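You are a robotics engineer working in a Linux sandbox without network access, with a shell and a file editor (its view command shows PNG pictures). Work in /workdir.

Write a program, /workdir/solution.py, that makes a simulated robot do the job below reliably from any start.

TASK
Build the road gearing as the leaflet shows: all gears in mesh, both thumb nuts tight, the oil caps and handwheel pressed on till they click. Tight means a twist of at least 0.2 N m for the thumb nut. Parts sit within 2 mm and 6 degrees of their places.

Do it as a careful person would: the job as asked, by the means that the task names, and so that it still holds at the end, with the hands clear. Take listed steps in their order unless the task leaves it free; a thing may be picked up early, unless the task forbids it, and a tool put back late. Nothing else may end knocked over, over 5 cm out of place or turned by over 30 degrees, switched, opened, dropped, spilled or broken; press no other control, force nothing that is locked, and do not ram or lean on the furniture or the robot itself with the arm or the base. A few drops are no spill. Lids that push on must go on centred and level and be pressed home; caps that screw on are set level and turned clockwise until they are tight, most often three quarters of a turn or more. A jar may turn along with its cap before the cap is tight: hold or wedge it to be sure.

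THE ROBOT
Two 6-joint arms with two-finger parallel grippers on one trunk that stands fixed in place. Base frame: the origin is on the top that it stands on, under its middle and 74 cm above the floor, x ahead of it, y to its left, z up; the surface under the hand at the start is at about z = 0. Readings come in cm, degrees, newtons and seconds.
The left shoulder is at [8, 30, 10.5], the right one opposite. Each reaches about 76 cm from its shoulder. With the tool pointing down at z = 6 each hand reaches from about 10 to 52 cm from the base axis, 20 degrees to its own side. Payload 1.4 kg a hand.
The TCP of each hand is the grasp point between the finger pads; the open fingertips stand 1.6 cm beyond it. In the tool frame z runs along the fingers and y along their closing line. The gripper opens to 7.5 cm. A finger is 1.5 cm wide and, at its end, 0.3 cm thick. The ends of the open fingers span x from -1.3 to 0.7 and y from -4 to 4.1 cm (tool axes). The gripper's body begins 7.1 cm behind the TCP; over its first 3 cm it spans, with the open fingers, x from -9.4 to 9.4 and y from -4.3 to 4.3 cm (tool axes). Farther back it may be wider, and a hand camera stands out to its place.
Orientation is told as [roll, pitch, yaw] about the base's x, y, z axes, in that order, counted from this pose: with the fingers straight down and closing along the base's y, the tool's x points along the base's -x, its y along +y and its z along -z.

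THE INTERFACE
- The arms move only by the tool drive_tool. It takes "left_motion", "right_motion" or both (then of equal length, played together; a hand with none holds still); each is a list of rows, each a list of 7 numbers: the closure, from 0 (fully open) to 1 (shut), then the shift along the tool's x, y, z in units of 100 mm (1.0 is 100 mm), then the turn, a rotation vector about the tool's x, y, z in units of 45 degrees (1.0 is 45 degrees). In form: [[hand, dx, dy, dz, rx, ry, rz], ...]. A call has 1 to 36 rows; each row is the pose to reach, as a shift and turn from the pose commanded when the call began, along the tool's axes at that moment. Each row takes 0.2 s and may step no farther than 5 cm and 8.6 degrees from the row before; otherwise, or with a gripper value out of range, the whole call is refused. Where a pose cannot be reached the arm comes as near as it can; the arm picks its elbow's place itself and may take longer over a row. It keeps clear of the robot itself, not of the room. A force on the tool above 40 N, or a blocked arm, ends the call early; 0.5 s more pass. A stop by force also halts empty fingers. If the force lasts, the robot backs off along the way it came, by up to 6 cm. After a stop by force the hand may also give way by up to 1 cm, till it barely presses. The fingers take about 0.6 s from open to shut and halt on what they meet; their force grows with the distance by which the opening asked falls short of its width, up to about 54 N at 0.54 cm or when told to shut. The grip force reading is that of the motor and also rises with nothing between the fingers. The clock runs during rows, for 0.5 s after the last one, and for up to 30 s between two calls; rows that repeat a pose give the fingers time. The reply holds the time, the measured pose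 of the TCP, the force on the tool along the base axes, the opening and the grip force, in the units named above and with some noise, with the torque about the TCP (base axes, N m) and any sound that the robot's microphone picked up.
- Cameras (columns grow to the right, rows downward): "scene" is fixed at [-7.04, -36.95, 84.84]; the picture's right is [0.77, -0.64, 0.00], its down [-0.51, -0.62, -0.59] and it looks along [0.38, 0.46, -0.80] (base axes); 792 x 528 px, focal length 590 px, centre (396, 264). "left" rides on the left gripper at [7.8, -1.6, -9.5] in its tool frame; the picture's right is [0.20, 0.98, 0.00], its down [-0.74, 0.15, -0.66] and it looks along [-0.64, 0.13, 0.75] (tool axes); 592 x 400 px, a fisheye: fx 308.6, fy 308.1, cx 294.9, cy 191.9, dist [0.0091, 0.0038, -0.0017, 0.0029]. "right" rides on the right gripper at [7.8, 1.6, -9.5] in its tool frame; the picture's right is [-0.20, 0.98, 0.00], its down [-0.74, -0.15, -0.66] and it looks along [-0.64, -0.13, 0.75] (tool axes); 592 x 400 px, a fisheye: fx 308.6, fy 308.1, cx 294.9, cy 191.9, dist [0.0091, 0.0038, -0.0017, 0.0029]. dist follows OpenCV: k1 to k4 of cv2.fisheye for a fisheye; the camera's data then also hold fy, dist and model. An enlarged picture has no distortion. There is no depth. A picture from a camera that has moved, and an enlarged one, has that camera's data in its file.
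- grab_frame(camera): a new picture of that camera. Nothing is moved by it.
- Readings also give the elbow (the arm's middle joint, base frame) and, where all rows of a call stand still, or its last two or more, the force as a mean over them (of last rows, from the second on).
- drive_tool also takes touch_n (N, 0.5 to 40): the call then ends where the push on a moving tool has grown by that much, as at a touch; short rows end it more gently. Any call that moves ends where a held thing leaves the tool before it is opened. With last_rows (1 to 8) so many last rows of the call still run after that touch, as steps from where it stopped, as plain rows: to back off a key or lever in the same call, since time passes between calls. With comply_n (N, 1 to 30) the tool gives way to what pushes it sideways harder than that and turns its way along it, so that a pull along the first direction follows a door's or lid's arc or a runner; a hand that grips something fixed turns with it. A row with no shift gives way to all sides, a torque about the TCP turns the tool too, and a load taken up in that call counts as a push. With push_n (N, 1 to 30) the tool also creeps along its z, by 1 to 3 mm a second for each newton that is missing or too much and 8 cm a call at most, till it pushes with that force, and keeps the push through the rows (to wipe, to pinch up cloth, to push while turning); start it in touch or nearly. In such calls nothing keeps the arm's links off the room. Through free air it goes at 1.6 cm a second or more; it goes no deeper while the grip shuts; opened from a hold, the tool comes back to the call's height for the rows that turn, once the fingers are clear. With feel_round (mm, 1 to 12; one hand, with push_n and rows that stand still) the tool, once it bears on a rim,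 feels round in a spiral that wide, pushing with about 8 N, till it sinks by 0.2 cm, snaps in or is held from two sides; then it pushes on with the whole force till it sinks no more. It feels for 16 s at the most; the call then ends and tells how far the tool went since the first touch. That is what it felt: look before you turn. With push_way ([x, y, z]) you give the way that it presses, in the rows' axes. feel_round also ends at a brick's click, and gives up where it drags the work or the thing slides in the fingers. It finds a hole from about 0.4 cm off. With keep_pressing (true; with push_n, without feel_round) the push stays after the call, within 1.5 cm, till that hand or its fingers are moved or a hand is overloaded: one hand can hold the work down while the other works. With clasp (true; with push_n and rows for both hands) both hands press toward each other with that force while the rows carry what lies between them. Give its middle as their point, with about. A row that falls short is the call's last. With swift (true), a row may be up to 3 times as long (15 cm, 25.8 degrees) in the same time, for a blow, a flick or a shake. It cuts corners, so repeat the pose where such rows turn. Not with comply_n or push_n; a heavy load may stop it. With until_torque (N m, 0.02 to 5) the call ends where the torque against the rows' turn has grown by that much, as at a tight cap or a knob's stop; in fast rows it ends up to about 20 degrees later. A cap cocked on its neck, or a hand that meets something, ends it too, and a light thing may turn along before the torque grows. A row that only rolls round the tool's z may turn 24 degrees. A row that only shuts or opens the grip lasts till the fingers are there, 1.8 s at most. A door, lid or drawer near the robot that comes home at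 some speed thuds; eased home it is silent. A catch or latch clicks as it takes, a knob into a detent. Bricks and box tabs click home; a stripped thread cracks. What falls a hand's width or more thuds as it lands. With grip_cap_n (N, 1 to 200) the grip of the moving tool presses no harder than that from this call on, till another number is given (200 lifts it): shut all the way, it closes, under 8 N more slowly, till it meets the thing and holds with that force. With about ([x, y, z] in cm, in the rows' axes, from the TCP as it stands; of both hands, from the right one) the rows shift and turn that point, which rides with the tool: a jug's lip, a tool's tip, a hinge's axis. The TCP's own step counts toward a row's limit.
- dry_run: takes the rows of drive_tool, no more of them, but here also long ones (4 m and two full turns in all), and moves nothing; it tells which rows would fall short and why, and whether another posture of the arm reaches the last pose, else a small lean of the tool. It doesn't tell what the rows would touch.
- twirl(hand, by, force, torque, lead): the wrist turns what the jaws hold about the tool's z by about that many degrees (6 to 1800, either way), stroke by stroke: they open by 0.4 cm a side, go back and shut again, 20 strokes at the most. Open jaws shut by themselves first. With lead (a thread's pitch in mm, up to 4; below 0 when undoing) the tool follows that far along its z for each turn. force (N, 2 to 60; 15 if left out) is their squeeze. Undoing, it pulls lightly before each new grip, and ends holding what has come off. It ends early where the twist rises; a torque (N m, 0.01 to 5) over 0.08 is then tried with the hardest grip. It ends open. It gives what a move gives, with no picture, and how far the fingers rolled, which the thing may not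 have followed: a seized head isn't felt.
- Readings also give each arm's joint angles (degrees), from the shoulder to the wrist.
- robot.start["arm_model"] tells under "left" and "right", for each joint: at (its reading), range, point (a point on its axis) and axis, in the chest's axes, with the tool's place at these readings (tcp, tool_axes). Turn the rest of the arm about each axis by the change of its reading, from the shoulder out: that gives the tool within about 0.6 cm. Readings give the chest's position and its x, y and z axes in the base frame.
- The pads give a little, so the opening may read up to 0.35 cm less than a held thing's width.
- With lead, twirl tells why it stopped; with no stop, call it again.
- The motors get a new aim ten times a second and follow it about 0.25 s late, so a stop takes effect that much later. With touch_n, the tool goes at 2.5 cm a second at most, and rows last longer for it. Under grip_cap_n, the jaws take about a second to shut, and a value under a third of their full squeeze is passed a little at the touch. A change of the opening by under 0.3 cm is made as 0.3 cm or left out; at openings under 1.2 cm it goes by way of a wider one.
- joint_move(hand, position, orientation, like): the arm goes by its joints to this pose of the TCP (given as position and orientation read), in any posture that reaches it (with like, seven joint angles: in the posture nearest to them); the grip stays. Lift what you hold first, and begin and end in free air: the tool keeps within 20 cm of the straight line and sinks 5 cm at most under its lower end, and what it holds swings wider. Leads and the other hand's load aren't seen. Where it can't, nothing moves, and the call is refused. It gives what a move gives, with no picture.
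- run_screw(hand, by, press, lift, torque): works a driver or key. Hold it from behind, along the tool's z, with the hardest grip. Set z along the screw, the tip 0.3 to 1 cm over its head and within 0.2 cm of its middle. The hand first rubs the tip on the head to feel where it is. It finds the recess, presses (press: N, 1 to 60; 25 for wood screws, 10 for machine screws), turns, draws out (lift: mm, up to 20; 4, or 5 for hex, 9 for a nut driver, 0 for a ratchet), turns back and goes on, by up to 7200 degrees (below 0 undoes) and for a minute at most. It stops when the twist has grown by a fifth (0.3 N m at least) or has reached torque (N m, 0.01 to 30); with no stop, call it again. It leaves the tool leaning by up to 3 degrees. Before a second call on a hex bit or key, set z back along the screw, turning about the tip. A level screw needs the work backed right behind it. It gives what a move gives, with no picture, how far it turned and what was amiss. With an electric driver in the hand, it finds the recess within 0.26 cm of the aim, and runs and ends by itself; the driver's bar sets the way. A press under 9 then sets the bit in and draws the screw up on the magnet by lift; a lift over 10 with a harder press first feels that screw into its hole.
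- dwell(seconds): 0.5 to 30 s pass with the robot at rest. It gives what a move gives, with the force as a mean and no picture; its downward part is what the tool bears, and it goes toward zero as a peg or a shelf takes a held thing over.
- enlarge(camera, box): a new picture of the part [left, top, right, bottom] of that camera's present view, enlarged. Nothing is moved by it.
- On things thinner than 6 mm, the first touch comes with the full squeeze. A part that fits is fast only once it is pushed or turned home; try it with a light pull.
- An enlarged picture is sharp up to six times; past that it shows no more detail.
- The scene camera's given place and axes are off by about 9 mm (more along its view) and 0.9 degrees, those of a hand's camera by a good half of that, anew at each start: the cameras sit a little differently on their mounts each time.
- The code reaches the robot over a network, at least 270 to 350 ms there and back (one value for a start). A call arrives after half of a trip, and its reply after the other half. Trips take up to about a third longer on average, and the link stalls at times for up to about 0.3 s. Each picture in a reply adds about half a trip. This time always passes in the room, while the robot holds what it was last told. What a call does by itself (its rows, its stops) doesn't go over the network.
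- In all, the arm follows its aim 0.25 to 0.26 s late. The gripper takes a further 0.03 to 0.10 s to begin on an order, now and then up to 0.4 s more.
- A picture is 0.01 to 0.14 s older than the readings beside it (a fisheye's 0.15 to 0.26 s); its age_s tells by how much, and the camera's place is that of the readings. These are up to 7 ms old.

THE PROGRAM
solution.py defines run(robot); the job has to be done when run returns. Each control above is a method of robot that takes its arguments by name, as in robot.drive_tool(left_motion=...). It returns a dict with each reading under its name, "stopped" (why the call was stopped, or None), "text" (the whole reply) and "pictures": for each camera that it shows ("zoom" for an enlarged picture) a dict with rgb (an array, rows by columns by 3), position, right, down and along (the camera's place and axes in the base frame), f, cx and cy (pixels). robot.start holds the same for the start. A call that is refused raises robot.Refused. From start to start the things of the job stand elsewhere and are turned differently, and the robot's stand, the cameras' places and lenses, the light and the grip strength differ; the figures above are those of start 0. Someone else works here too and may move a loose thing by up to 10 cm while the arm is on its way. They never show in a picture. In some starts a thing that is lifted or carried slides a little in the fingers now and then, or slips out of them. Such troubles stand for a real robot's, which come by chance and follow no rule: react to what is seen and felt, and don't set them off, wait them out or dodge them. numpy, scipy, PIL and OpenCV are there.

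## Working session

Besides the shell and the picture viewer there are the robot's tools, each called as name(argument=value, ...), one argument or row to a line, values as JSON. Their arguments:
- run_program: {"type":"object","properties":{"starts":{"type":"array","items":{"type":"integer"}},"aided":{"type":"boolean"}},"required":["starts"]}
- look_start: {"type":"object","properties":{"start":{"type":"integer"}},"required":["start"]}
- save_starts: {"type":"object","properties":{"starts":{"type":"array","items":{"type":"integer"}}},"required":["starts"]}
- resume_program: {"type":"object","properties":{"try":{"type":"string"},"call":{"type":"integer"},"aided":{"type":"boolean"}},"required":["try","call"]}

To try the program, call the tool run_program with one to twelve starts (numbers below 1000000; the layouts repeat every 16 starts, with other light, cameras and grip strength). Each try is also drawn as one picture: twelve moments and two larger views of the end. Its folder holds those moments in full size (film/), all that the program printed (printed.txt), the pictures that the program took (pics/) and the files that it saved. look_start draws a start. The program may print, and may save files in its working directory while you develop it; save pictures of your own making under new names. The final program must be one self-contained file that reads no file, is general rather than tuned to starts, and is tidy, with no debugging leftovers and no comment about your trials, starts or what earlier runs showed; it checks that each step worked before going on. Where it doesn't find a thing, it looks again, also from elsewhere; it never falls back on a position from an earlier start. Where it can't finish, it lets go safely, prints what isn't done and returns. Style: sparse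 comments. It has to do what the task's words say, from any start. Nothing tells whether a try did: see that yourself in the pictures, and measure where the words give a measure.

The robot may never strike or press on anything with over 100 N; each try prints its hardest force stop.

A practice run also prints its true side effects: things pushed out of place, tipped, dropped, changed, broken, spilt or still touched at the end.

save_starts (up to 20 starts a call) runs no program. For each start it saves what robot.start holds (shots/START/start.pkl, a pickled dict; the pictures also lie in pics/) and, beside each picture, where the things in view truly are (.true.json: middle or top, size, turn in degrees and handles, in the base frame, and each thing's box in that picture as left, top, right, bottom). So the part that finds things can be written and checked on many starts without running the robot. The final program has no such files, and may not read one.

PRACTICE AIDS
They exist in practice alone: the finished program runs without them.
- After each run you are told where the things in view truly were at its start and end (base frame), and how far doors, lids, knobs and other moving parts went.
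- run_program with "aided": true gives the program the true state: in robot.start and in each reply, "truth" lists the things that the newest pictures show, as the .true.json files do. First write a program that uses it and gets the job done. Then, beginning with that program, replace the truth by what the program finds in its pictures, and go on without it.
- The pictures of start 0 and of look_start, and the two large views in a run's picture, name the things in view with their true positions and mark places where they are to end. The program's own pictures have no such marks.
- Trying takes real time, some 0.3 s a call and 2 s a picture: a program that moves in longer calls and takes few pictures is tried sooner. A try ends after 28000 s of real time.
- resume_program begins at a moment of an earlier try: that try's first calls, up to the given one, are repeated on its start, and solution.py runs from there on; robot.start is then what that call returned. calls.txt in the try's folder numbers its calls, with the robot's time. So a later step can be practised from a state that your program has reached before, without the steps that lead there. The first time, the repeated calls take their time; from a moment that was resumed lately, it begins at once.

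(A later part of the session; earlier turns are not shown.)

```bash
cd /workdir && cat src/10_math.py src/20_kin.py src/25_solid.py
```

```text
"""Builds the road gearing of the leaflet with two arms and their hand cameras.

Lengths are in cm. The world frame lies on the table under the middle of the bed plate,
with y along the row of bushes toward the pinion end.
"""
import contextlib
import copy
import functools
import itertools
from dataclasses import dataclass

import cv2
import numpy as np
from scipy.ndimage import gaussian_filter1d
from scipy.sparse.csgraph import dijkstra
from scipy.spatial.transform import Rotation

cv2.setNumThreads(1)
EX, EY, EZ = np.eye(3)
DOWN = np.diag([-1.0, 1.0, -1.0])
DEG = np.pi / 180


class Trouble(Exception):
    """A step did not work."""


# ---------------------------------------------------------------- geometry

def norm(v):
    return np.linalg.norm(v, axis=-1)


def unit(v):
    v = np.asarray(v, float)
    return v / np.maximum(norm(v), 1e-12)[..., None]


def rot(v):
    v = np.asarray(v, float)
    if v.ndim == 1:
        return cv2.Rodrigues(v)[0]
    return Rotation.from_rotvec(v.reshape(-1, 3)).as_matrix().reshape(v.shape + (3,))


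def spin(axis, angle):
    return rot(np.multiply.outer(angle, axis))


def rotvec(R):
    return Rotation.from_matrix(R).as_rotvec()


def pose(R=np.eye(3), p=(0, 0, 0)):
    R, p = np.asarray(R, float), np.asarray(p, float)
    T = np.zeros(np.broadcast_shapes(R.shape[:-2], p.shape[:-1]) + (4, 4))
    T[..., :3, :3], T[..., :3, 3], T[..., 3, 3] = R, p, 1
    return T


def inv(T):
    R = np.swapaxes(T[..., :3, :3], -1, -2)
    return pose(R, -(R @ T[..., :3, 3:])[..., 0])


def apply(T, X):
    X = np.asarray(X, float)
    if X.ndim == 1:
        return T[..., :3, :3] @ X + T[..., :3, 3]
    return X @ np.swapaxes(T[..., :3, :3], -1, -2) + T[..., None, :3, 3]


def twist(d):
    d = np.asarray(d, float)
    return pose(rot(d[..., 3:]), d[..., :3])


def untwist(T):
    return np.concatenate([T[..., :3, 3], rotvec(T[..., :3, :3])], -1)


def shifted(T, v):
    return pose(p=v) @ T


def turned(T, about, axis, angle):
    return pose(p=about) @ pose(spin(axis, angle)) @ pose(p=-np.asarray(about, float)) @ T


def aligning(a, b):
    c = np.cross(a, b)
    s = norm(c)
    if s < 1e-9:
        return np.eye(3) if np.dot(a, b) > 0 else spin(unit(np.cross(a, [0.6, 0.8, 0.0])), np.pi)
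    return rot(c / s * np.arctan2(s, np.dot(a, b)))


def angle_between(a, b):
    return np.arccos(np.clip(np.dot(unit(a), unit(b)), -1, 1))


def wrap(a, period=2 * np.pi):
    return (a + period / 2) % period - period / 2


def heading(v):
    return np.arctan2(v[..., 1], v[..., 0])


def ring(a):
    return np.stack([np.cos(a), np.sin(a), np.zeros_like(a)], -1)


def around(n):
    return np.arange(n) * (2 * np.pi / n)


def grid(*axes):
    return np.stack(np.meshgrid(*axes, indexing='ij'), -1).reshape(-1, len(axes))


def tool_pose(p, yaw, pitch=0.0):
    """Fingers down, then pitched about their closing line (below 0: the camera goes lower)."""
    return pose(spin(EZ, yaw) @ spin(EY, pitch) @ DOWN, p)


# ---------------------------------------------------------------- kinematics

UPPER, FORE, BEND, WRIST, SHOULDER = 26.4, 25.224, 13.76 * DEG, 7.4, 2.0
TCP = np.array([4.4, 0.0, 16.63])


def joints_to_pose(q):
    """Tool pose in the frame of the arm's first joint."""
    q0, q1, q2, q3, q4, q5 = np.moveaxis(np.asarray(q, float), -1, 0)
    a, b = q1 + q2 - BEND, q1 + q2 + q3
    r = SHOULDER + UPPER * np.sin(q1) + FORE * np.sin(a) + WRIST * np.sin(b)
    z = UPPER * np.cos(q1) + FORE * np.cos(a) + WRIST * np.cos(b)
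    R = spin(EZ, q0) @ spin(EY, b - np.pi) @ spin(EX, q4) @ spin(EZ, q5) @ DOWN
    return pose(R, np.stack([r * np.cos(q0), r * np.sin(q0), z], -1) + R @ TCP)


def pose_to_joints(T):
    W = T[..., :3, 3] - T[..., :3, :3] @ TCP
    q0 = heading(W)
    R = spin(EZ, -q0) @ T[..., :3, :3] @ DOWN
    b = np.arctan2(R[..., 0, 2], R[..., 2, 2])
    q4 = -np.arcsin(np.clip(R[..., 1, 2], -1, 1))
    q5 = np.arctan2(R[..., 1, 0], R[..., 1, 1])
    r, z = norm(W[..., :2]) - SHOULDER + WRIST * np.sin(b), W[..., 2] + WRIST * np.cos(b)
    c = (r * r + z * z - UPPER ** 2 - FORE ** 2) / (2 * UPPER * FORE)
    e = np.arccos(np.where(np.abs(c) < 1, c, np.nan))
    q1 = np.arctan2(r, z) - np.arctan2(FORE * np.sin(e), UPPER + FORE * np.cos(e))
    return np.stack([q0, q1, e + BEND, b + np.pi - q1 - e - BEND, q4, q5], -1)


def limb_points(q):
    """Points along the upper arm, the forearm and the wrist."""
    q0, q1, q2, q3 = np.moveaxis(np.asarray(q, float), -1, 0)[:4]
    out, points = ring(q0), []
    p = SHOULDER * out
    for angle, length, marks in ((q1, UPPER, (0.6, 0.8, 1)), (q1 + q2 - BEND, FORE, (0.2, 0.4, 0.6, 0.8, 1)),
                                 (q1 + q2 + q3, WRIST, (0.5, 1))):
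        link = length * (np.sin(angle)[..., None] * out + np.cos(angle)[..., None] * EZ)
        points += [p + m * link for m in marks]
        p = p + link
    return np.stack(points, -2)


# ---------------------------------------------------------------- solids

def slab(middle, half, corner=0.0):
    """An upright box with rounded corners, as a row of a Solid."""
    return pose(p=middle), np.array([*half, corner], float)


def drum(radius, low, high, x=0.0, y=0.0):
    return slab([x, y, (low + high) / 2], [radius, radius, (high - low) / 2], radius)


class Solid:
    """A union of slabs."""

    def __init__(self, slabs):
        self.slabs = list(slabs)
        self.T = np.array([s[0] for s in self.slabs]).reshape(-1, 4, 4)
        self.size = np.array([s[1] for s in self.slabs]).reshape(-1, 4)

    def __add__(self, other):
        return Solid(self.slabs + other.slabs)

    def at(self, T):
        return Solid(zip(T @ self.T, self.size))

    def widened(self, by):
        return Solid(zip(self.T, np.maximum(self.size + by * np.array([1, 1, 0, 1]), 0)))

    def corners(self):
        for T, (x, y, z, r) in zip(self.T, self.size):
            n = ring(around(12) + 0.26)
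            rim = np.sign(n) * [x - r, y - r, 0] + 1.03 * r * n
            yield apply(T, np.concatenate([rim - z * EZ, rim + z * EZ]))

    def distance(self, X, far=6.0):
        """Signed distance of the points X, up to far."""
        P = np.asarray(X, np.float32).reshape(-1, 3).T.copy()
        out = np.full(P.shape[1], far, np.float32)
        reach = (np.abs(self.T[:, :3, :3]) @ self.size[:, :3, None])[..., 0] + far
        low, high = self.T[:, :3, 3] - reach, self.T[:, :3, 3] + reach
        for k in np.flatnonzero((low < P.max(1)).all(1) & (high > P.min(1)).all(1)):
            near = np.flatnonzero((P[2] < high[k, 2]) & (P[1] > low[k, 1]) & (P[1] < high[k, 1])
                                  & (P[0] > low[k, 0]) & (P[0] < high[k, 0]))
            T, (x, y, z, r) = self.T[k].astype(np.float32), self.size[k].astype(np.float32)
            a, b, c = np.abs(T[:3, :3].T @ (P[:, near] - T[:3, 3:]))
            out[near] = np.minimum(out[near], corner_distance(corner_distance(a - x + r, b - y + r) - r, c - z))
        return out.reshape(np.shape(X)[:-1])


def corner_distance(a, b):
    return np.sqrt(np.maximum(a, 0) ** 2 + np.maximum(b, 0) ** 2) + np.minimum(np.maximum(a, b), 0)


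# ---------------------------------------------------------------- the hand, in the tool frame

FULL_GAP, TIP, FRONT = 7.5, 1.6, 0.63


def finger_back(z):
    return np.interp(z, [-5.4, -4.8, -3.7, -2, 0, TIP], [-9.6, -7.5, -5.6, -3.7, -1.9, -0.55])


def finger_thickness(z):
    return np.interp(z, [-4.8, -3.5, -1.18, 1.5], [2.25, 1.75, 0.772, 0.29])


def in_fingers(X, gap, margin):
    x, y, z = X[..., 0], np.abs(X[..., 1]) - gap / 2, X[..., 2]
    return ((z < TIP + margin) & (x < FRONT + margin) & (x > finger_back(z) - margin)
            & ((y > -margin) | (z < -6.3)) & (y < finger_thickness(z) + margin))


def hand_hulls(gap):
    """Convex pieces that cover what the hand's camera sees of the hand."""
    for side in (-1, 1):
        for levels in ((TIP, -1.2), (-1.2, -3.7), (-3.7, -5.4, -6.6)):
            yield np.array([[x, side * (gap / 2 + t), z] for z in levels
                            for x in (FRONT, finger_back(z)) for t in (0, finger_thickness(z))])
    yield grid([-9.6, 1.0], np.linspace(-6.5, 6.5, 5), [-6.3, -9.0])


def hand_balls(gap):
    """Rows of x, y, z and radius that fill the fingers, the gripper's body and the camera."""
    balls = []
    for z in (1.45, 1.0, 0.5, 0.0, -0.6, -1.3, -2.1, -3.0, -4.0, -5.0, -6.0):
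        r = finger_thickness(z) / 2
        a, b = finger_back(z + 0.7 * r) + r, FRONT - r
        xs = np.linspace(a, b, int((b - a) / max(0.45, 1.4 * r)) + 2)
        balls.append(grid(xs, [-gap / 2 - r, gap / 2 + r], [z], [r]))
    balls.append(grid(np.linspace(-8.4, -0.6, 5), np.linspace(-3.2, 3.2, 4), [-7.9], [1.4]))
    balls.append(grid([-4.4], [0], [-11.5, -14, -17], [3.6]))
    balls.append(grid([1, 3, 5], [0], [-11.5], [1.6]))
    balls.append(grid([8.3], [-1.3, 1.3], [-10.2], [2.0]))
    return np.concatenate(balls)
```

```bash
cd /workdir && cat src/30_view.py src/40_bed.py src/45_parts.py
```

```text
# ---------------------------------------------------------------- pictures

class View:
    """A picture with its lens model; T is the camera's pose in the world."""

    def __init__(self, pic, arm=None):
        self.img, self.arm = np.asarray(pic['rgb'], np.float32), arm
        self.h, self.w = self.img.shape[:2]
        u, _, vt = np.linalg.svd(np.array([pic['right'], pic['down'], pic['along']], float).T)
        self.read = self.T = pose(u @ vt, pic['position'])
        self.f = np.array([pic['f'], pic.get('fy', pic['f'])], float)
        self.k = np.array(pic['dist'], float) if pic.get('model') == 'fisheye' else None
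        self.c = np.array([pic['cx'], pic['cy']], float) - 0.5
        self.hidden = np.zeros((self.h, self.w), np.uint8)
        self.tensors = {}

    def pixels(self, P):
        if self.k is None:
            return self.c + self.f * P[..., :2] / np.maximum(P[..., 2:], 0.3)
        r = np.maximum(norm(P[..., :2]), 1e-9)
        a = np.arctan2(r, P[..., 2])
        s, k = np.minimum(a * a, 1.7), self.k
        d = a * (1 + s * (k[0] + s * (k[1] + s * (k[2] + s * k[3]))))
        return self.c + self.f * P[..., :2] * (d / r)[..., None]

    def project(self, X):
        return self.pixels(apply(inv(self.T), X))

    def rays(self, uv):
        q = (np.asarray(uv, float) - self.c) / self.f
        if self.k is None:
            return unit(np.concatenate([q, np.ones_like(q[..., :1])], -1)) @ self.T[:3, :3].T
        d = np.maximum(norm(q), 1e-9)
        a, k = d, self.k
        for _ in range(5):
            s = a * a
            a = d / (1 + s * (k[0] + s * (k[1] + s * (k[2] + s * k[3]))))
        return np.concatenate([q * (np.sin(a) / d)[..., None], np.cos(a)[..., None]], -1) @ self.T[:3, :3].T

    def on_plane(self, uv, z):
        d = self.rays(uv)
        return self.T[:3, 3] + d * ((z - self.T[2, 3]) / np.minimum(d[..., 2:], -1e-3))

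    def scale(self, X):
        """Pixels per cm at X."""
        P = apply(inv(self.T), X)
        return self.f[0] / (norm(P) if self.k is not None else max(P[2], 1.0))

    def sample(self, uv, img=None):
        img = self.img if img is None else img
        flat = np.asarray(uv, np.float32).reshape(-1, 2)
        padded = np.concatenate([flat, np.zeros((-len(flat) % 512 + 512, 2), np.float32)]).reshape(-1, 512, 2)
        out = cv2.remap(img, padded, None, cv2.INTER_LINEAR, borderMode=cv2.BORDER_REPLICATE)
        return out.reshape((-1,) + img.shape[2:])[:len(flat)].reshape(np.shape(uv)[:-1] + img.shape[2:])

    def inside(self, uv, margin=2):
        return np.all((uv > margin) & (uv < np.array([self.w, self.h]) - 1 - margin), -1)

    def shows(self, uv, margin=2):
        return self.inside(uv, margin) & (self.sample(uv, self.hidden) == 0)

    def paint(self, mask, X, grow=0, value=1):
        """Marks the convex hull of the world points X."""
        P = apply(inv(self.T), X)
        P = P[P[:, 2] > 0.5]
        if len(P) > 2:
            hull = cv2.convexHull(np.clip(self.pixels(P), -4000, 4000).round().astype(np.int32))
            cv2.fillConvexPoly(mask, hull, value)
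            if grow >= 1:
                cv2.polylines(mask, [hull], True, value, int(2 * grow))

    def cover(self, solid, grow=0):
        """The mask of the pixels that a solid covers."""
        mask = np.zeros((self.h, self.w), np.uint8)
        for X in solid.corners():
            self.paint(mask, X, grow)
        return mask

    def tensor(self, sigma):
        """Colour edge strength and direction as a doubled-angle vector."""
        sigma = 0.7 * 1.4 ** round(np.log(max(sigma, 0.7) / 0.7) / np.log(1.4))
        if sigma not in self.tensors:
            img = cv2.GaussianBlur(np.sqrt(self.img + 8), (0, 0), sigma)
            gx, gy = (cv2.Sobel(img, cv2.CV_32F, *d, scale=sigma / 8) for d in ((1, 0), (0, 1)))
            t = np.stack([(gx * gx - gy * gy).sum(2), 2 * (gx * gy).sum(2)], 2)
            m = np.sqrt(norm(t))[..., None] + 1e-6
            self.tensors[sigma] = t / (m * (m + EDGE_LEVEL)) * (self.hidden == 0)[..., None]
        return self.tensors[sigma]


EDGE_LEVEL = 0.25


@dataclass
class Contour:
    """Points on a body's edges, their tangents, and (if known) the colour mix that falls across each."""
    X: np.ndarray
    D: np.ndarray
    mix: np.ndarray = None
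    check: object = None


def image_normals(view, M, c):
    uv = view.pixels(apply(M, c.X))
    t = unit(view.pixels(apply(M, c.X + 0.01 * c.D)) - uv)
    return uv, np.stack([-t[:, 1], t[:, 0]], 1)


def trace(view, uv, n, reach, mix=None):
    """Offset along n and strength of the best edge near each point."""
    step = 0.5 if reach < 10 else 1.0
    s = np.arange(-np.ceil(reach) - 3, np.ceil(reach) + 3.01, step)
    line, t = uv[:, None] + s[None, :, None] * n[:, None], n[:, None, ::-1] * [1, -1]
    colours = sum(view.sample(line + k * t) for k in (-1.2, 0, 1.2)) / 3
    slope = gaussian_filter1d(colours, max(0.9, reach / 8) / step, axis=1, order=1) / step
    g = norm(slope) if mix is None else -(slope * mix[:, None]).sum(2)
    peak = np.zeros_like(g, bool)
    peak[:, 1:-1] = (g[:, 1:-1] >= g[:, :-2]) & (g[:, 1:-1] >= g[:, 2:]) & (np.abs(s[1:-1]) <= reach)
    merit = np.where(peak, np.maximum(g, 0) ** (0.6 if mix is None else 1) * np.exp(-0.7 * (s / reach) ** 2), 0)
    i, k = np.clip(merit.argmax(1), 1, len(s) - 2), np.arange(len(g))
    a, b, c = g[k, i - 1], g[k, i], g[k, i + 1]
    sub = np.clip(0.5 * (a - c) / np.minimum(a - 2 * b + c, -1e-9), -1, 1)
    return s[i] + sub * step, np.where(merit[k, i] > 0, b, 0)


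@dataclass
class Fit:
    T: np.ndarray
    cov: np.ndarray
    support: float
    count: int
    score: float = 0.0


def refine(view, T, frame, cov, contour, reaches, prior=None, noise=1.0):
    """Moves the body at world pose T till its edges meet the picture's; cov is of a twist in frame."""
    C, F = inv(view.T) @ frame, inv(frame) @ (T if prior is None else prior)
    d, info = untwist(inv(frame) @ T @ inv(F)), np.linalg.inv(cov)
    H, support, count = info, 0.0, 0
    for reach in reaches:
        M = C @ twist(d) @ F
        c = contour(view.T @ M)
        uv, n = image_normals(view, M, c)
        seen = view.shows(uv, reach / 2 + 2)
        if seen.sum() < 6:
            return Fit(T, cov, 0.0, 0)
        X, uv, n = c.X[seen], uv[seen], n[seen]
        offset, strength = trace(view, uv, n, reach, None if c.mix is None else c.mix[seen])
        found = uv + offset[:, None] * n
        weight = np.clip((strength - 1.0) / (strength + 3.0), 0, 1) * view.shows(found)
        if c.check:
            weight = weight * c.check(view, found, n, seen)
        width = max(0.22 * reach, 0.4)
        for _ in range(4):
            steps = d + np.vstack([np.zeros(6), 1e-4 * np.eye(6)])
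            e = ((view.pixels(apply(C @ twist(steps) @ F, X)) - found) * n).sum(-1)
            J, e = (e[1:] - e[0]).T / 1e-4, e[0]
            w = weight / (1 + (e / width) ** 2) ** 1.5 / max(noise, width) ** 2
            H = J.T @ (J * w[:, None]) + info
            d = d - np.linalg.solve(H, J.T @ (w * e) + info @ d)
        good = (weight > 0.2) & (np.abs(e) < max(0.45 * reach, 0.8))
        support, count = good.mean(), good.sum()
    return Fit(frame @ twist(d) @ F, np.linalg.inv(H), support, count)


def edge_scores(view, poses, c, sigma):
    """How well the contour lies on edges, for each of the similar world poses."""
    M = inv(view.T) @ poses
    _, n = image_normals(view, M[len(M) // 2], c)
    uv = view.pixels(apply(M, c.X))
    doubled = np.stack([n[:, 0] ** 2 - n[:, 1] ** 2, 2 * n[:, 0] * n[:, 1]], 1)
    value = (view.sample(uv, view.tensor(sigma)) * doubled).sum(-1)
    seen = view.shows(uv)
    return (value * seen).sum(1) / (seen.sum(1) + 0.15 * len(n) + 1)


def scatter(n):
    """Evenly spread points in the cube from -1 to 1 of seven dimensions, the middle one at the centre."""
    k = np.arange(n)[:, None] - n // 2
    return (0.5 + k * [0.8191725, 0.6710436, 0.4142136, 0.7320508, 0.2360680, 0.5497005, 0.6457513]) % 1 * 2 - 1


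def search(view, T, frame, c, span, count=500, roll=0.0, keep=4):
    """The pose where the contour fits best, within twists of up to span in frame and a roll about its own z."""
    F, size = inv(frame) @ T, view.scale(frame[:3, 3])
    lever = np.sqrt((norm(apply(F, c.X)) ** 2).mean())
    gain = size * np.array([1, 1, 1, lever, lever, lever, norm(c.X[:, :2]).mean()])
    seeds, span = np.zeros((1, 7)), np.append(span, roll)
    for _ in range(4):
        widths = np.sort(2 * span * gain)[::-1]
        step = max((widths[:n].prod() / (count / len(seeds))) ** (1 / n) for n in (1, 2, 3, 4))
        d = (seeds[:, None] + scatter(count // len(seeds)) * span).reshape(-1, 7)
        poses = frame @ twist(d[:, :6]) @ F @ pose(spin(EZ, d[:, 6]))
        scores = edge_scores(view, poses, c, max(0.45 * step, 1.0))
        best, span, seeds = poses[scores.argmax()], np.minimum(span, 1.1 * step / gain), []
        if step < max(2.5, 0.05 * size):
            break
        for _ in range(keep):
            seeds.append(d[scores.argmax()])
            scores = np.where((np.abs(d - seeds[-1]) <= span + 1e-9).all(1), -9, scores)
        seeds = np.array(seeds)
    return best


# ---------------------------------------------------------------- the bed

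PLATE = np.array([4.585, 14.95, 2.6])
BUSH_Y = 0.495 + 5.1 * np.array([1.5, 0.5, -0.5, -1.5])
BUSH_TOP = PLATE[2] + 0.99
STUD_Y, STUD_TOP = (12.46, -12.66), 9.54
BOLTS = grid([-3.587, 3.587], [-13.95, 13.95], [PLATE[2] + 0.39])


def redness(c):
    return (c[..., 0] - c[..., 1]) / (c.sum(-1) + 30)


def bed_contour(view, fine=True):
    def contour(T):
        X, N = [], []
        for normal, n in ((EX, 70), (-EX, 70), (EY, 26), (-EY, 26)):
            along = np.abs(normal[[1, 0, 2]])
            X.append((normal + EZ + np.linspace(-0.96, 0.96, n)[:, None] * along) * PLATE)
            N.append(np.tile(normal, (n, 1)))
        rim = sum(map(len, X))
        if fine:
            for centres, r, n in ((grid([0], BUSH_Y, [BUSH_TOP]), 1.185, 28), (BOLTS, 0.528, 18)):
                X += [c + r * ring(around(n)) for c in centres]
                N += [ring(around(n))] * len(centres)
        X, N = np.concatenate(X), np.concatenate(N)
        c = Contour(X, np.cross(EZ, N))
        M = inv(view.T) @ T
        uv, n = image_normals(view, M, c)
        side = ((view.pixels(apply(M, X - 0.45 * EZ)) - uv) * n).sum(1)
        plate = np.arange(len(X)) < rim
        mix = np.where(plate[:, None], np.where((side[:, None] > 0) & fine, EX, EX - 1.3 * EY), EY)
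        keep = ~plate | (side < 0.2) | (side > 1.5) | (not fine)
        plate = plate[keep]

        def check(v, found, normal, seen):
            inner, outer = v.sample(found - 2.5 * normal), v.sample(found + 2.5 * normal)
            return np.where(plate[seen], (redness(inner) > 0.15) & (redness(v.sample(found - 6 * normal)) > 0.15)
                            & (outer[:, 0] > 1.05 * outer[:, 2]), redness(outer) > 0.1)
        return Contour(X[keep], c.D[keep], mix[keep], check)
    return contour


def sight_bed(view, cov, reaches, T=np.eye(4)):
    """The view's true pose by the bed plate, which seems to be near T; cov is of a twist in the camera's frame."""
    start, coarse = view.T, [r for r in reaches if r > 8]
    T = refine(view, T, start, cov, bed_contour(view, False), coarse).T
    fit = refine(view, T, start, cov, bed_contour(view), reaches[len(coarse):], prior=np.eye(4), noise=0.7)
    fit.T = inv(fit.T) @ start
    return fit


# ---------------------------------------------------------------- shapes of the parts

MODULE = 0.25
TOOTH = np.array([[-0.31, 0.215], [0.0, 0.185], [0.13, 0.14], [0.25, 0.075]])


def turned_edges(outline, eye, step, plain=()):
    """Creases and outlines, as seen from eye, of a section (radius, height) turned about z."""
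    a, b = outline, np.roll(outline, -1, 0)
    normal = unit((b - a)[:, ::-1] * [1, -1])
    far, side, X, D = max(norm(eye[:2]), 1e-6), heading(eye), [np.zeros((0, 3))], [np.zeros((0, 3))]
    for k, (r, z) in enumerate(outline):
        if r > 0 and r not in plain:
            t = around(int(np.clip(2 * np.pi * r / step, 10, 44)))
            both = normal[[k - 1, k]]
            facing = both[:, :1] * (far * np.cos(t - side) - r) + both[:, 1:] * (eye[2] - z) > 0
            sharp, convex = both[0] @ both[1] < 0.8, both[0, 0] * both[1, 1] > both[0, 1] * both[1, 0]
            t = t[facing.all(0) & sharp | (facing[0] != facing[1]) & convex]
            X.append(r * ring(t) + z * EZ)
            D.append(ring(t + np.pi / 2))
        length = norm(b[k] - a[k])
        if normal[k, 0] > 0.2 and length > 0.2 and r not in plain:
            c = (r - normal[k, 1] / normal[k, 0] * (eye[2] - z)) / far
            n = int(length / step) + 1
            along = a[k] + (np.arange(n)[:, None] + 0.5) / n * (b[k] - a[k])
            for t in side + np.arccos(c) * np.array([-1, 1]) if abs(c) < 1 else ():
                X.append(along[:, :1] * ring(t) + along[:, 1:] * EZ)
                D.append(np.tile(unit((b[k, 0] - r) * ring(t) + (b[k, 1] - z) * EZ), (n, 1)))
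    return np.concatenate(X), np.concatenate(D)


def tooth_edges(teeth, z):
    pitch, rise = teeth * MODULE / 2, np.array([-0.14, 0.02, 0.16])
    width = [np.interp(rise + d, *TOOTH.T) for d in (0, 0.01)]
    flank = np.stack([pitch + rise, width[0], z + 0 * rise], 1)
    along = unit(np.stack([0.01 + 0 * rise, width[1] - width[0], 0 * rise], 1))
    X = np.concatenate([flank, flank * [1, -1, 1], [[pitch + MODULE, 0, z]]])
    D = np.concatenate([along, along * [1, -1, 1], [EY]])
    turns = pose(spin(EZ, around(teeth)))
    return apply(turns, X).reshape(-1, 3), apply(turns, D).reshape(-1, 3)


def circle_edges(centre, r, n):
    return centre + r * ring(around(n)), ring(around(n) + np.pi / 2)


class Turned:
    """A part that is round about its z axis, with its foot at z = 0. Wheels are (teeth, low, high)."""

    def __init__(self, name, colours, outline, grips, wheels=(), two_ended=False):
        self.name, self.colours, self.outline, self.grips = name, colours.split(), np.array(outline, float), grips
        self.wheels, self.two_ended = wheels, two_ended
        self.height = self.outline[:, 1].max()
        self.middle = self.height / 2 * EZ
        drums = [(max(a[0], b[0]), a[1], b[1]) for a, b in zip(outline, outline[1:]) if b[1] > a[1] + 0.2]
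        drums += [((n + 2) * MODULE / 2, low, high) for n, low, high in wheels]
        self.drums = [(r, low if low > 0.2 else 0, high if high < self.height - 0.2 else self.height) for r, low, high in drums]
        self.solid = self.matt = Solid(drum(*d) for d in self.drums)
        self.radius = max(d[0] for d in self.drums)
        self.extent = np.hypot(self.radius, self.height / 2)
        self.skin = np.concatenate([np.zeros((1, 3))] + [r * ring(around(int(8 + 4 * r))) + z * EZ for r, low, high in self.drums
                                                         for z in np.linspace(low, high, int((high - low) / 1.2) + 2)])
        section = np.zeros((450, 220), np.uint8)
        whole = self.outline * 50 + [10, 10]
        cv2.fillPoly(section, [np.where(whole[:, :1] > 10, whole, whole * [0, 1]).round().astype(np.int32)], 1)
        self.section = cv2.erode(section, np.ones((5, 5), np.uint8)) > 0

    def width(self, z):
        return 2 * max(r for r, low, high in self.drums if low <= z <= high)

    def contains(self, X):
        r, z = norm(X[..., :2]), X[..., 2]
        inside = self.section[np.clip(z * 50 + 10.5, 0, 449).astype(int), np.clip(r * 50 + 10.5, 0, 219).astype(int)]
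        for k, (n, low, high) in enumerate(self.wheels):
            rise = r - n * MODULE / 2
            half = np.interp(rise, *TOOTH.T, right=0) - 0.03 if k == 0 else 9.0 * (rise < MODULE)
            inside |= (z > low + 0.03) & (z < high - 0.03) & (rise > -0.4) & (r * np.abs(wrap(heading(X), 2 * np.pi / n)) < half)
        return inside

    def edges(self, eye, step):
        parts = [turned_edges(self.outline, eye, step, [round(n * MODULE / 2 - 0.3, 2) for n, _, _ in self.wheels])]
        for n, low, high in self.wheels[:1]:
            near, back = (high - 0.03, low + 0.06) if eye[2] > low else (low + 0.03, high - 0.06)
            X, D = tooth_edges(n, back)
            parts += [tooth_edges(n, near), (X[::2], D[::2])]
        return map(np.concatenate, zip(*parts))


class Bridge:
    """The bearing bridge, with the world's x and y as it is mounted."""
    name, colours, height, wheels, two_ended, extent, radius = 'bearing bridge', ['green'], 1.48, (), False, 14.0, 1.2
    middle, half = np.array([0, -0.115, 0.4]), np.array([1.2, 13.815, 0.4])
    boss = np.array([[1.2, 0.8], [1.05, 0.8], [1.05, 1.48], [0.7, 1.48], [0.62, 1.4], [0.62, 0.8]])
    holes = [(STUD_Y[0], 0.44), (BUSH_Y[0], 0.62), (STUD_Y[1], 0.44)]
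    solid = matt = Solid([slab(middle, half, 0.8)] + [drum(1.05, 0.8, 1.48, 0, y) for y in BUSH_Y[1:]])
    skin = np.concatenate([grid([-1.2, 1.2], np.linspace(-13.8, 13.6, 44), [0, 0.8]), grid([-0.8, 0.8], BUSH_Y[1:], [1.48])])

    def contains(self, X):
        off = np.hypot(X[..., 0], np.abs(X[..., 1:2] - BUSH_Y).min(-1))
        return (self.solid.distance(X, 0.1) < -0.04) & (off > 0.66)

    def edges(self, eye, step):
        t, y = around(24) + np.pi / 24, np.linspace(-12.9, 12.7, int(np.clip(12 / step, 24, 70)))
        rim = np.concatenate([np.sign(ring(t)) * (self.half - 0.8) + 0.8 * ring(t) + self.middle[1] * EY, grid([-1.2, 1.2], y, [0])])
        along = np.concatenate([ring(t + np.pi / 2), np.tile(EY, (2 * len(y), 1))])
        parts = [(rim + z * EZ, along) for z in (0, 0.8)]
        parts += [circle_edges([0, y, 0.8 * (eye[2] > 0.4)], r, 16) for y, r in self.holes]
        for y in BUSH_Y[1:]:
            X, D = turned_edges(self.boss, eye - y * EY, step, [1.2])
            parts.append((X + y * EY, D))
        return map(np.concatenate, zip(*parts))


class Block:
    """The wooden block in which the axles and pillars come."""
    wheels, middle, half = (), np.array([0, 0, 1.0]), np.array([12.5, 6.0, 1.0])
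    holes = np.concatenate([grid([-10.5], [-4.2, 0, 4.2], [2]), [[8, 3.5, 2]]])
    axles, pillars = grid([1.5], [-4.2, 0, 4.2], [0.4]), grid([-4.5], [-3.5, 3.5], [2])
    solid = Solid([slab(middle, half), drum(0.5, 2, 2.8, 9.5, -3.5)])
    marks = Solid([drum(0.7, 1.9, 2, x, y) for x, y, _ in holes] + solid.slabs[1:])

    def contains(self, X):
        return self.solid.distance(X, 0.1) < -0.04

    def edges(self, eye, step):
        long, short = grid(np.linspace(-12, 12, 40), [-6, 6], [2]), grid([-12.5, 12.5], np.linspace(-5.6, 5.6, 20), [2])
        parts = [(long, np.tile(EX, (80, 1))), (short, np.tile(EY, (40, 1)))] + [circle_edges(c, 0.7, 18) for c in self.holes]
        return map(np.concatenate, zip(*parts))


def bored(outside, bore):
    top = outside[-1][1]
    return [(bore + 0.08, 0), *outside, (bore + 0.08, top), (bore, top - 0.08), (bore, 0.08)]


def tube(radius, height, bore):
    return bored([(radius - 0.05, 0), (radius, 0.05), (radius, height - 0.05), (radius - 0.05, height)], bore)


AXLE = Turned('stub axle', 'grey', [(0, 0), (0.44, 0), (0.6, 0.16), (0.6, 6.34), (0.44, 6.5), (0, 6.5)], [5.2, 4.2, 3.25], two_ended=True)
PINION = Turned('pinion shaft', 'yellow grey bright', [(0, 0), (0.44, 0), (0.6, 0.16), (0.6, 1.55), (1.2, 1.55), (1.2, 2.45), (0.9, 2.45), (0.9, 5.5),
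                                 (0.6, 5.5), (0.6, 7.98), (0.43, 8.15), (0, 8.15)], [6.7, 4.4], [(12, 1.55, 2.45)])
SHORT = Turned('short spacer', 'yellow bright', tube(1, 1, 0.62), [0.85], two_ended=True)
TALL = Turned('tall spacer', 'yellow bright', tube(1, 2, 0.62), [1.2], two_ended=True)
DOUBLE = Turned('double gear', 'grey', bored([(3.2, 0), (3.2, 0.9), (1.2, 0.9), (1.2, 2), (1, 2), (1, 3.1), (0.95, 3.15)], 0.62), [2.88],
                [(28, 0, 0.9), (12, 0.9, 2)])
FINAL = Turned('final drive gear', 'grey', bored([(3.2, 0), (3.2, 0.9), (1.1, 0.9), (1.1, 2.1), (1.05, 2.15)], 0.62), [1.8], [(28, 0, 0.9)])
PILLAR = Turned('pillar', 'grey', tube(0.8, 5.2, 0.44), [4.0, 2.6], two_ended=True)
NUT = Turned('thumb nut', 'yellow bright', bored([(0.72, 0), (0.72, 0.55), (1.36, 0.55), (1.36, 1.44)], 0.44), [1.2])
CAP = Turned('oil cap', 'yellow bright', [(0, 0), (0.48, 0), (0.6, 0.12), (0.6, 0.6), (0.77, 0.6), (0.85, 0.68), (0.85, 1.72), (0.76, 1.8),
                         (0.55, 2.02), (0.25, 2.14), (0, 2.17)], [1.25])
WHEEL = Turned('handwheel', 'red', [(0.62, 0), (1, 0), (1, 1), (2.4, 1), (2.4, 1.77), (2.33, 1.84), (1.96, 1.84), (1.89, 1.63),
                             (1, 1.63), (0.9, 1.84), (0, 1.84), (0, 1.5), (0.62, 1.5)], [1.5])
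BRIDGE, BLOCK = Bridge(), Block()
PINION.matt = Solid([drum(1.5, 1.55, 2.45), drum(0.9, 2.45, 5.5), drum(0.45, 8.05, 8.15)])
KIT = {PINION: 1, AXLE: 3, SHORT: 1, TALL: 1, DOUBLE: 2, FINAL: 1, PILLAR: 2, BRIDGE: 1, NUT: 2, WHEEL: 1, CAP: 3}
RIVAL = {SHORT: TALL, TALL: SHORT, DOUBLE: FINAL, FINAL: DOUBLE}


# ---------------------------------------------------------------- finding a part's pose

RAY_STEPS = np.concatenate([[0.06, 0.12], np.arange(0.2, 3, 0.14), np.arange(3, 11, 0.3)])


def outline_of(kind, view, blocked=None):
    """The function that gives a part's visible contour at a pose; blocked tells which world points hide it."""
    def contour(T):
        eye = apply(inv(T), view.T[:3, 3])
        X, D = kind.edges(eye, 9 / np.clip(view.scale(apply(T, kind.middle)), 30, 70))
        keep = view.inside(view.project(apply(T, X)), -0.25 * view.h) & (np.abs((unit(eye - X) * D).sum(1)) < 0.97)
        X, D = X[keep], D[keep]
        rays = X[:, None] + RAY_STEPS[:, None] * unit(eye - X)[:, None]
        keep = ~kind.contains(rays[:, :34]).any(1)
        if blocked and keep.any():
            keep[keep] = ~blocked(apply(T, rays[keep])).any(1)
        return Contour(X[keep], D[keep])
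    return contour


def agreement(view, T, c):
    return float(edge_scores(view, T[None], c, 1.3)[0]) if len(c.X) > 5 else 0.0


def tooth_phase(view, T, kind, wheel, blocked):
    """The turn about the part's axis at which a tooth of that wheel points along its x, and how plainly it shows."""
    n, _, high = wheel
    eye, turns = apply(inv(T), view.T[:3, 3]), np.linspace(-1, 1, 25)[:-1] * np.pi / n
    X, D = tooth_edges(n, high if eye[2] > high else wheel[1])
    rays = X[:, None] + RAY_STEPS[:, None] * unit(eye - X)[:, None]
    keep = ~kind.contains(rays[:, 2:34]).any(1) & ~blocked(apply(T, rays)).any(1)
    if keep.sum() < 10:
        return 0.0, 0.0
    sigma = 0.04 * view.scale(T[:3, 3])
    scores = edge_scores(view, T @ pose(spin(EZ, turns)), Contour(X[keep], D[keep]), sigma)
    return turns[scores.argmax()], scores.max() - np.median(scores)


def locate(view, kind, T, span, doubt, blocked, axes=np.eye(3), effort=700):
    """Fits a part near pose T. Span is how far to search and doubt the prior's spread, as twists about its middle."""
    frame, cov = pose(axes, apply(T, kind.middle)), np.diag(np.square(doubt))
    size, contour = view.scale(frame[:3, 3]), outline_of(kind, view, blocked)
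    c = contour(T)
    if len(c.X) < 8:
        return Fit(T, cov, 0.0, 0)
    some = np.argsort(scatter(len(c.X))[:, 0])[:130]
    roll = np.pi / kind.wheels[0][0] if kind.wheels else 0.0
    found = search(view, T, frame, Contour(c.X[some], c.D[some]), span, effort * (3 if roll else 1), roll)
    if roll:
        T = pose(aligning(found[:3, 2], T[:3, 2]) @ found[:3, :3], T[:3, 3])
        cov = cov + np.pad(np.outer(axes.T @ T[:3, 2], axes.T @ T[:3, 2]), (3, 0))
    fit = refine(view, found, frame, cov, contour, np.maximum(np.array([0.11, 0.07, 0.04]) * size, [3, 2, 1.5]), T)
    fit.score = agreement(view, fit.T, contour(fit.T))
    return fit
```

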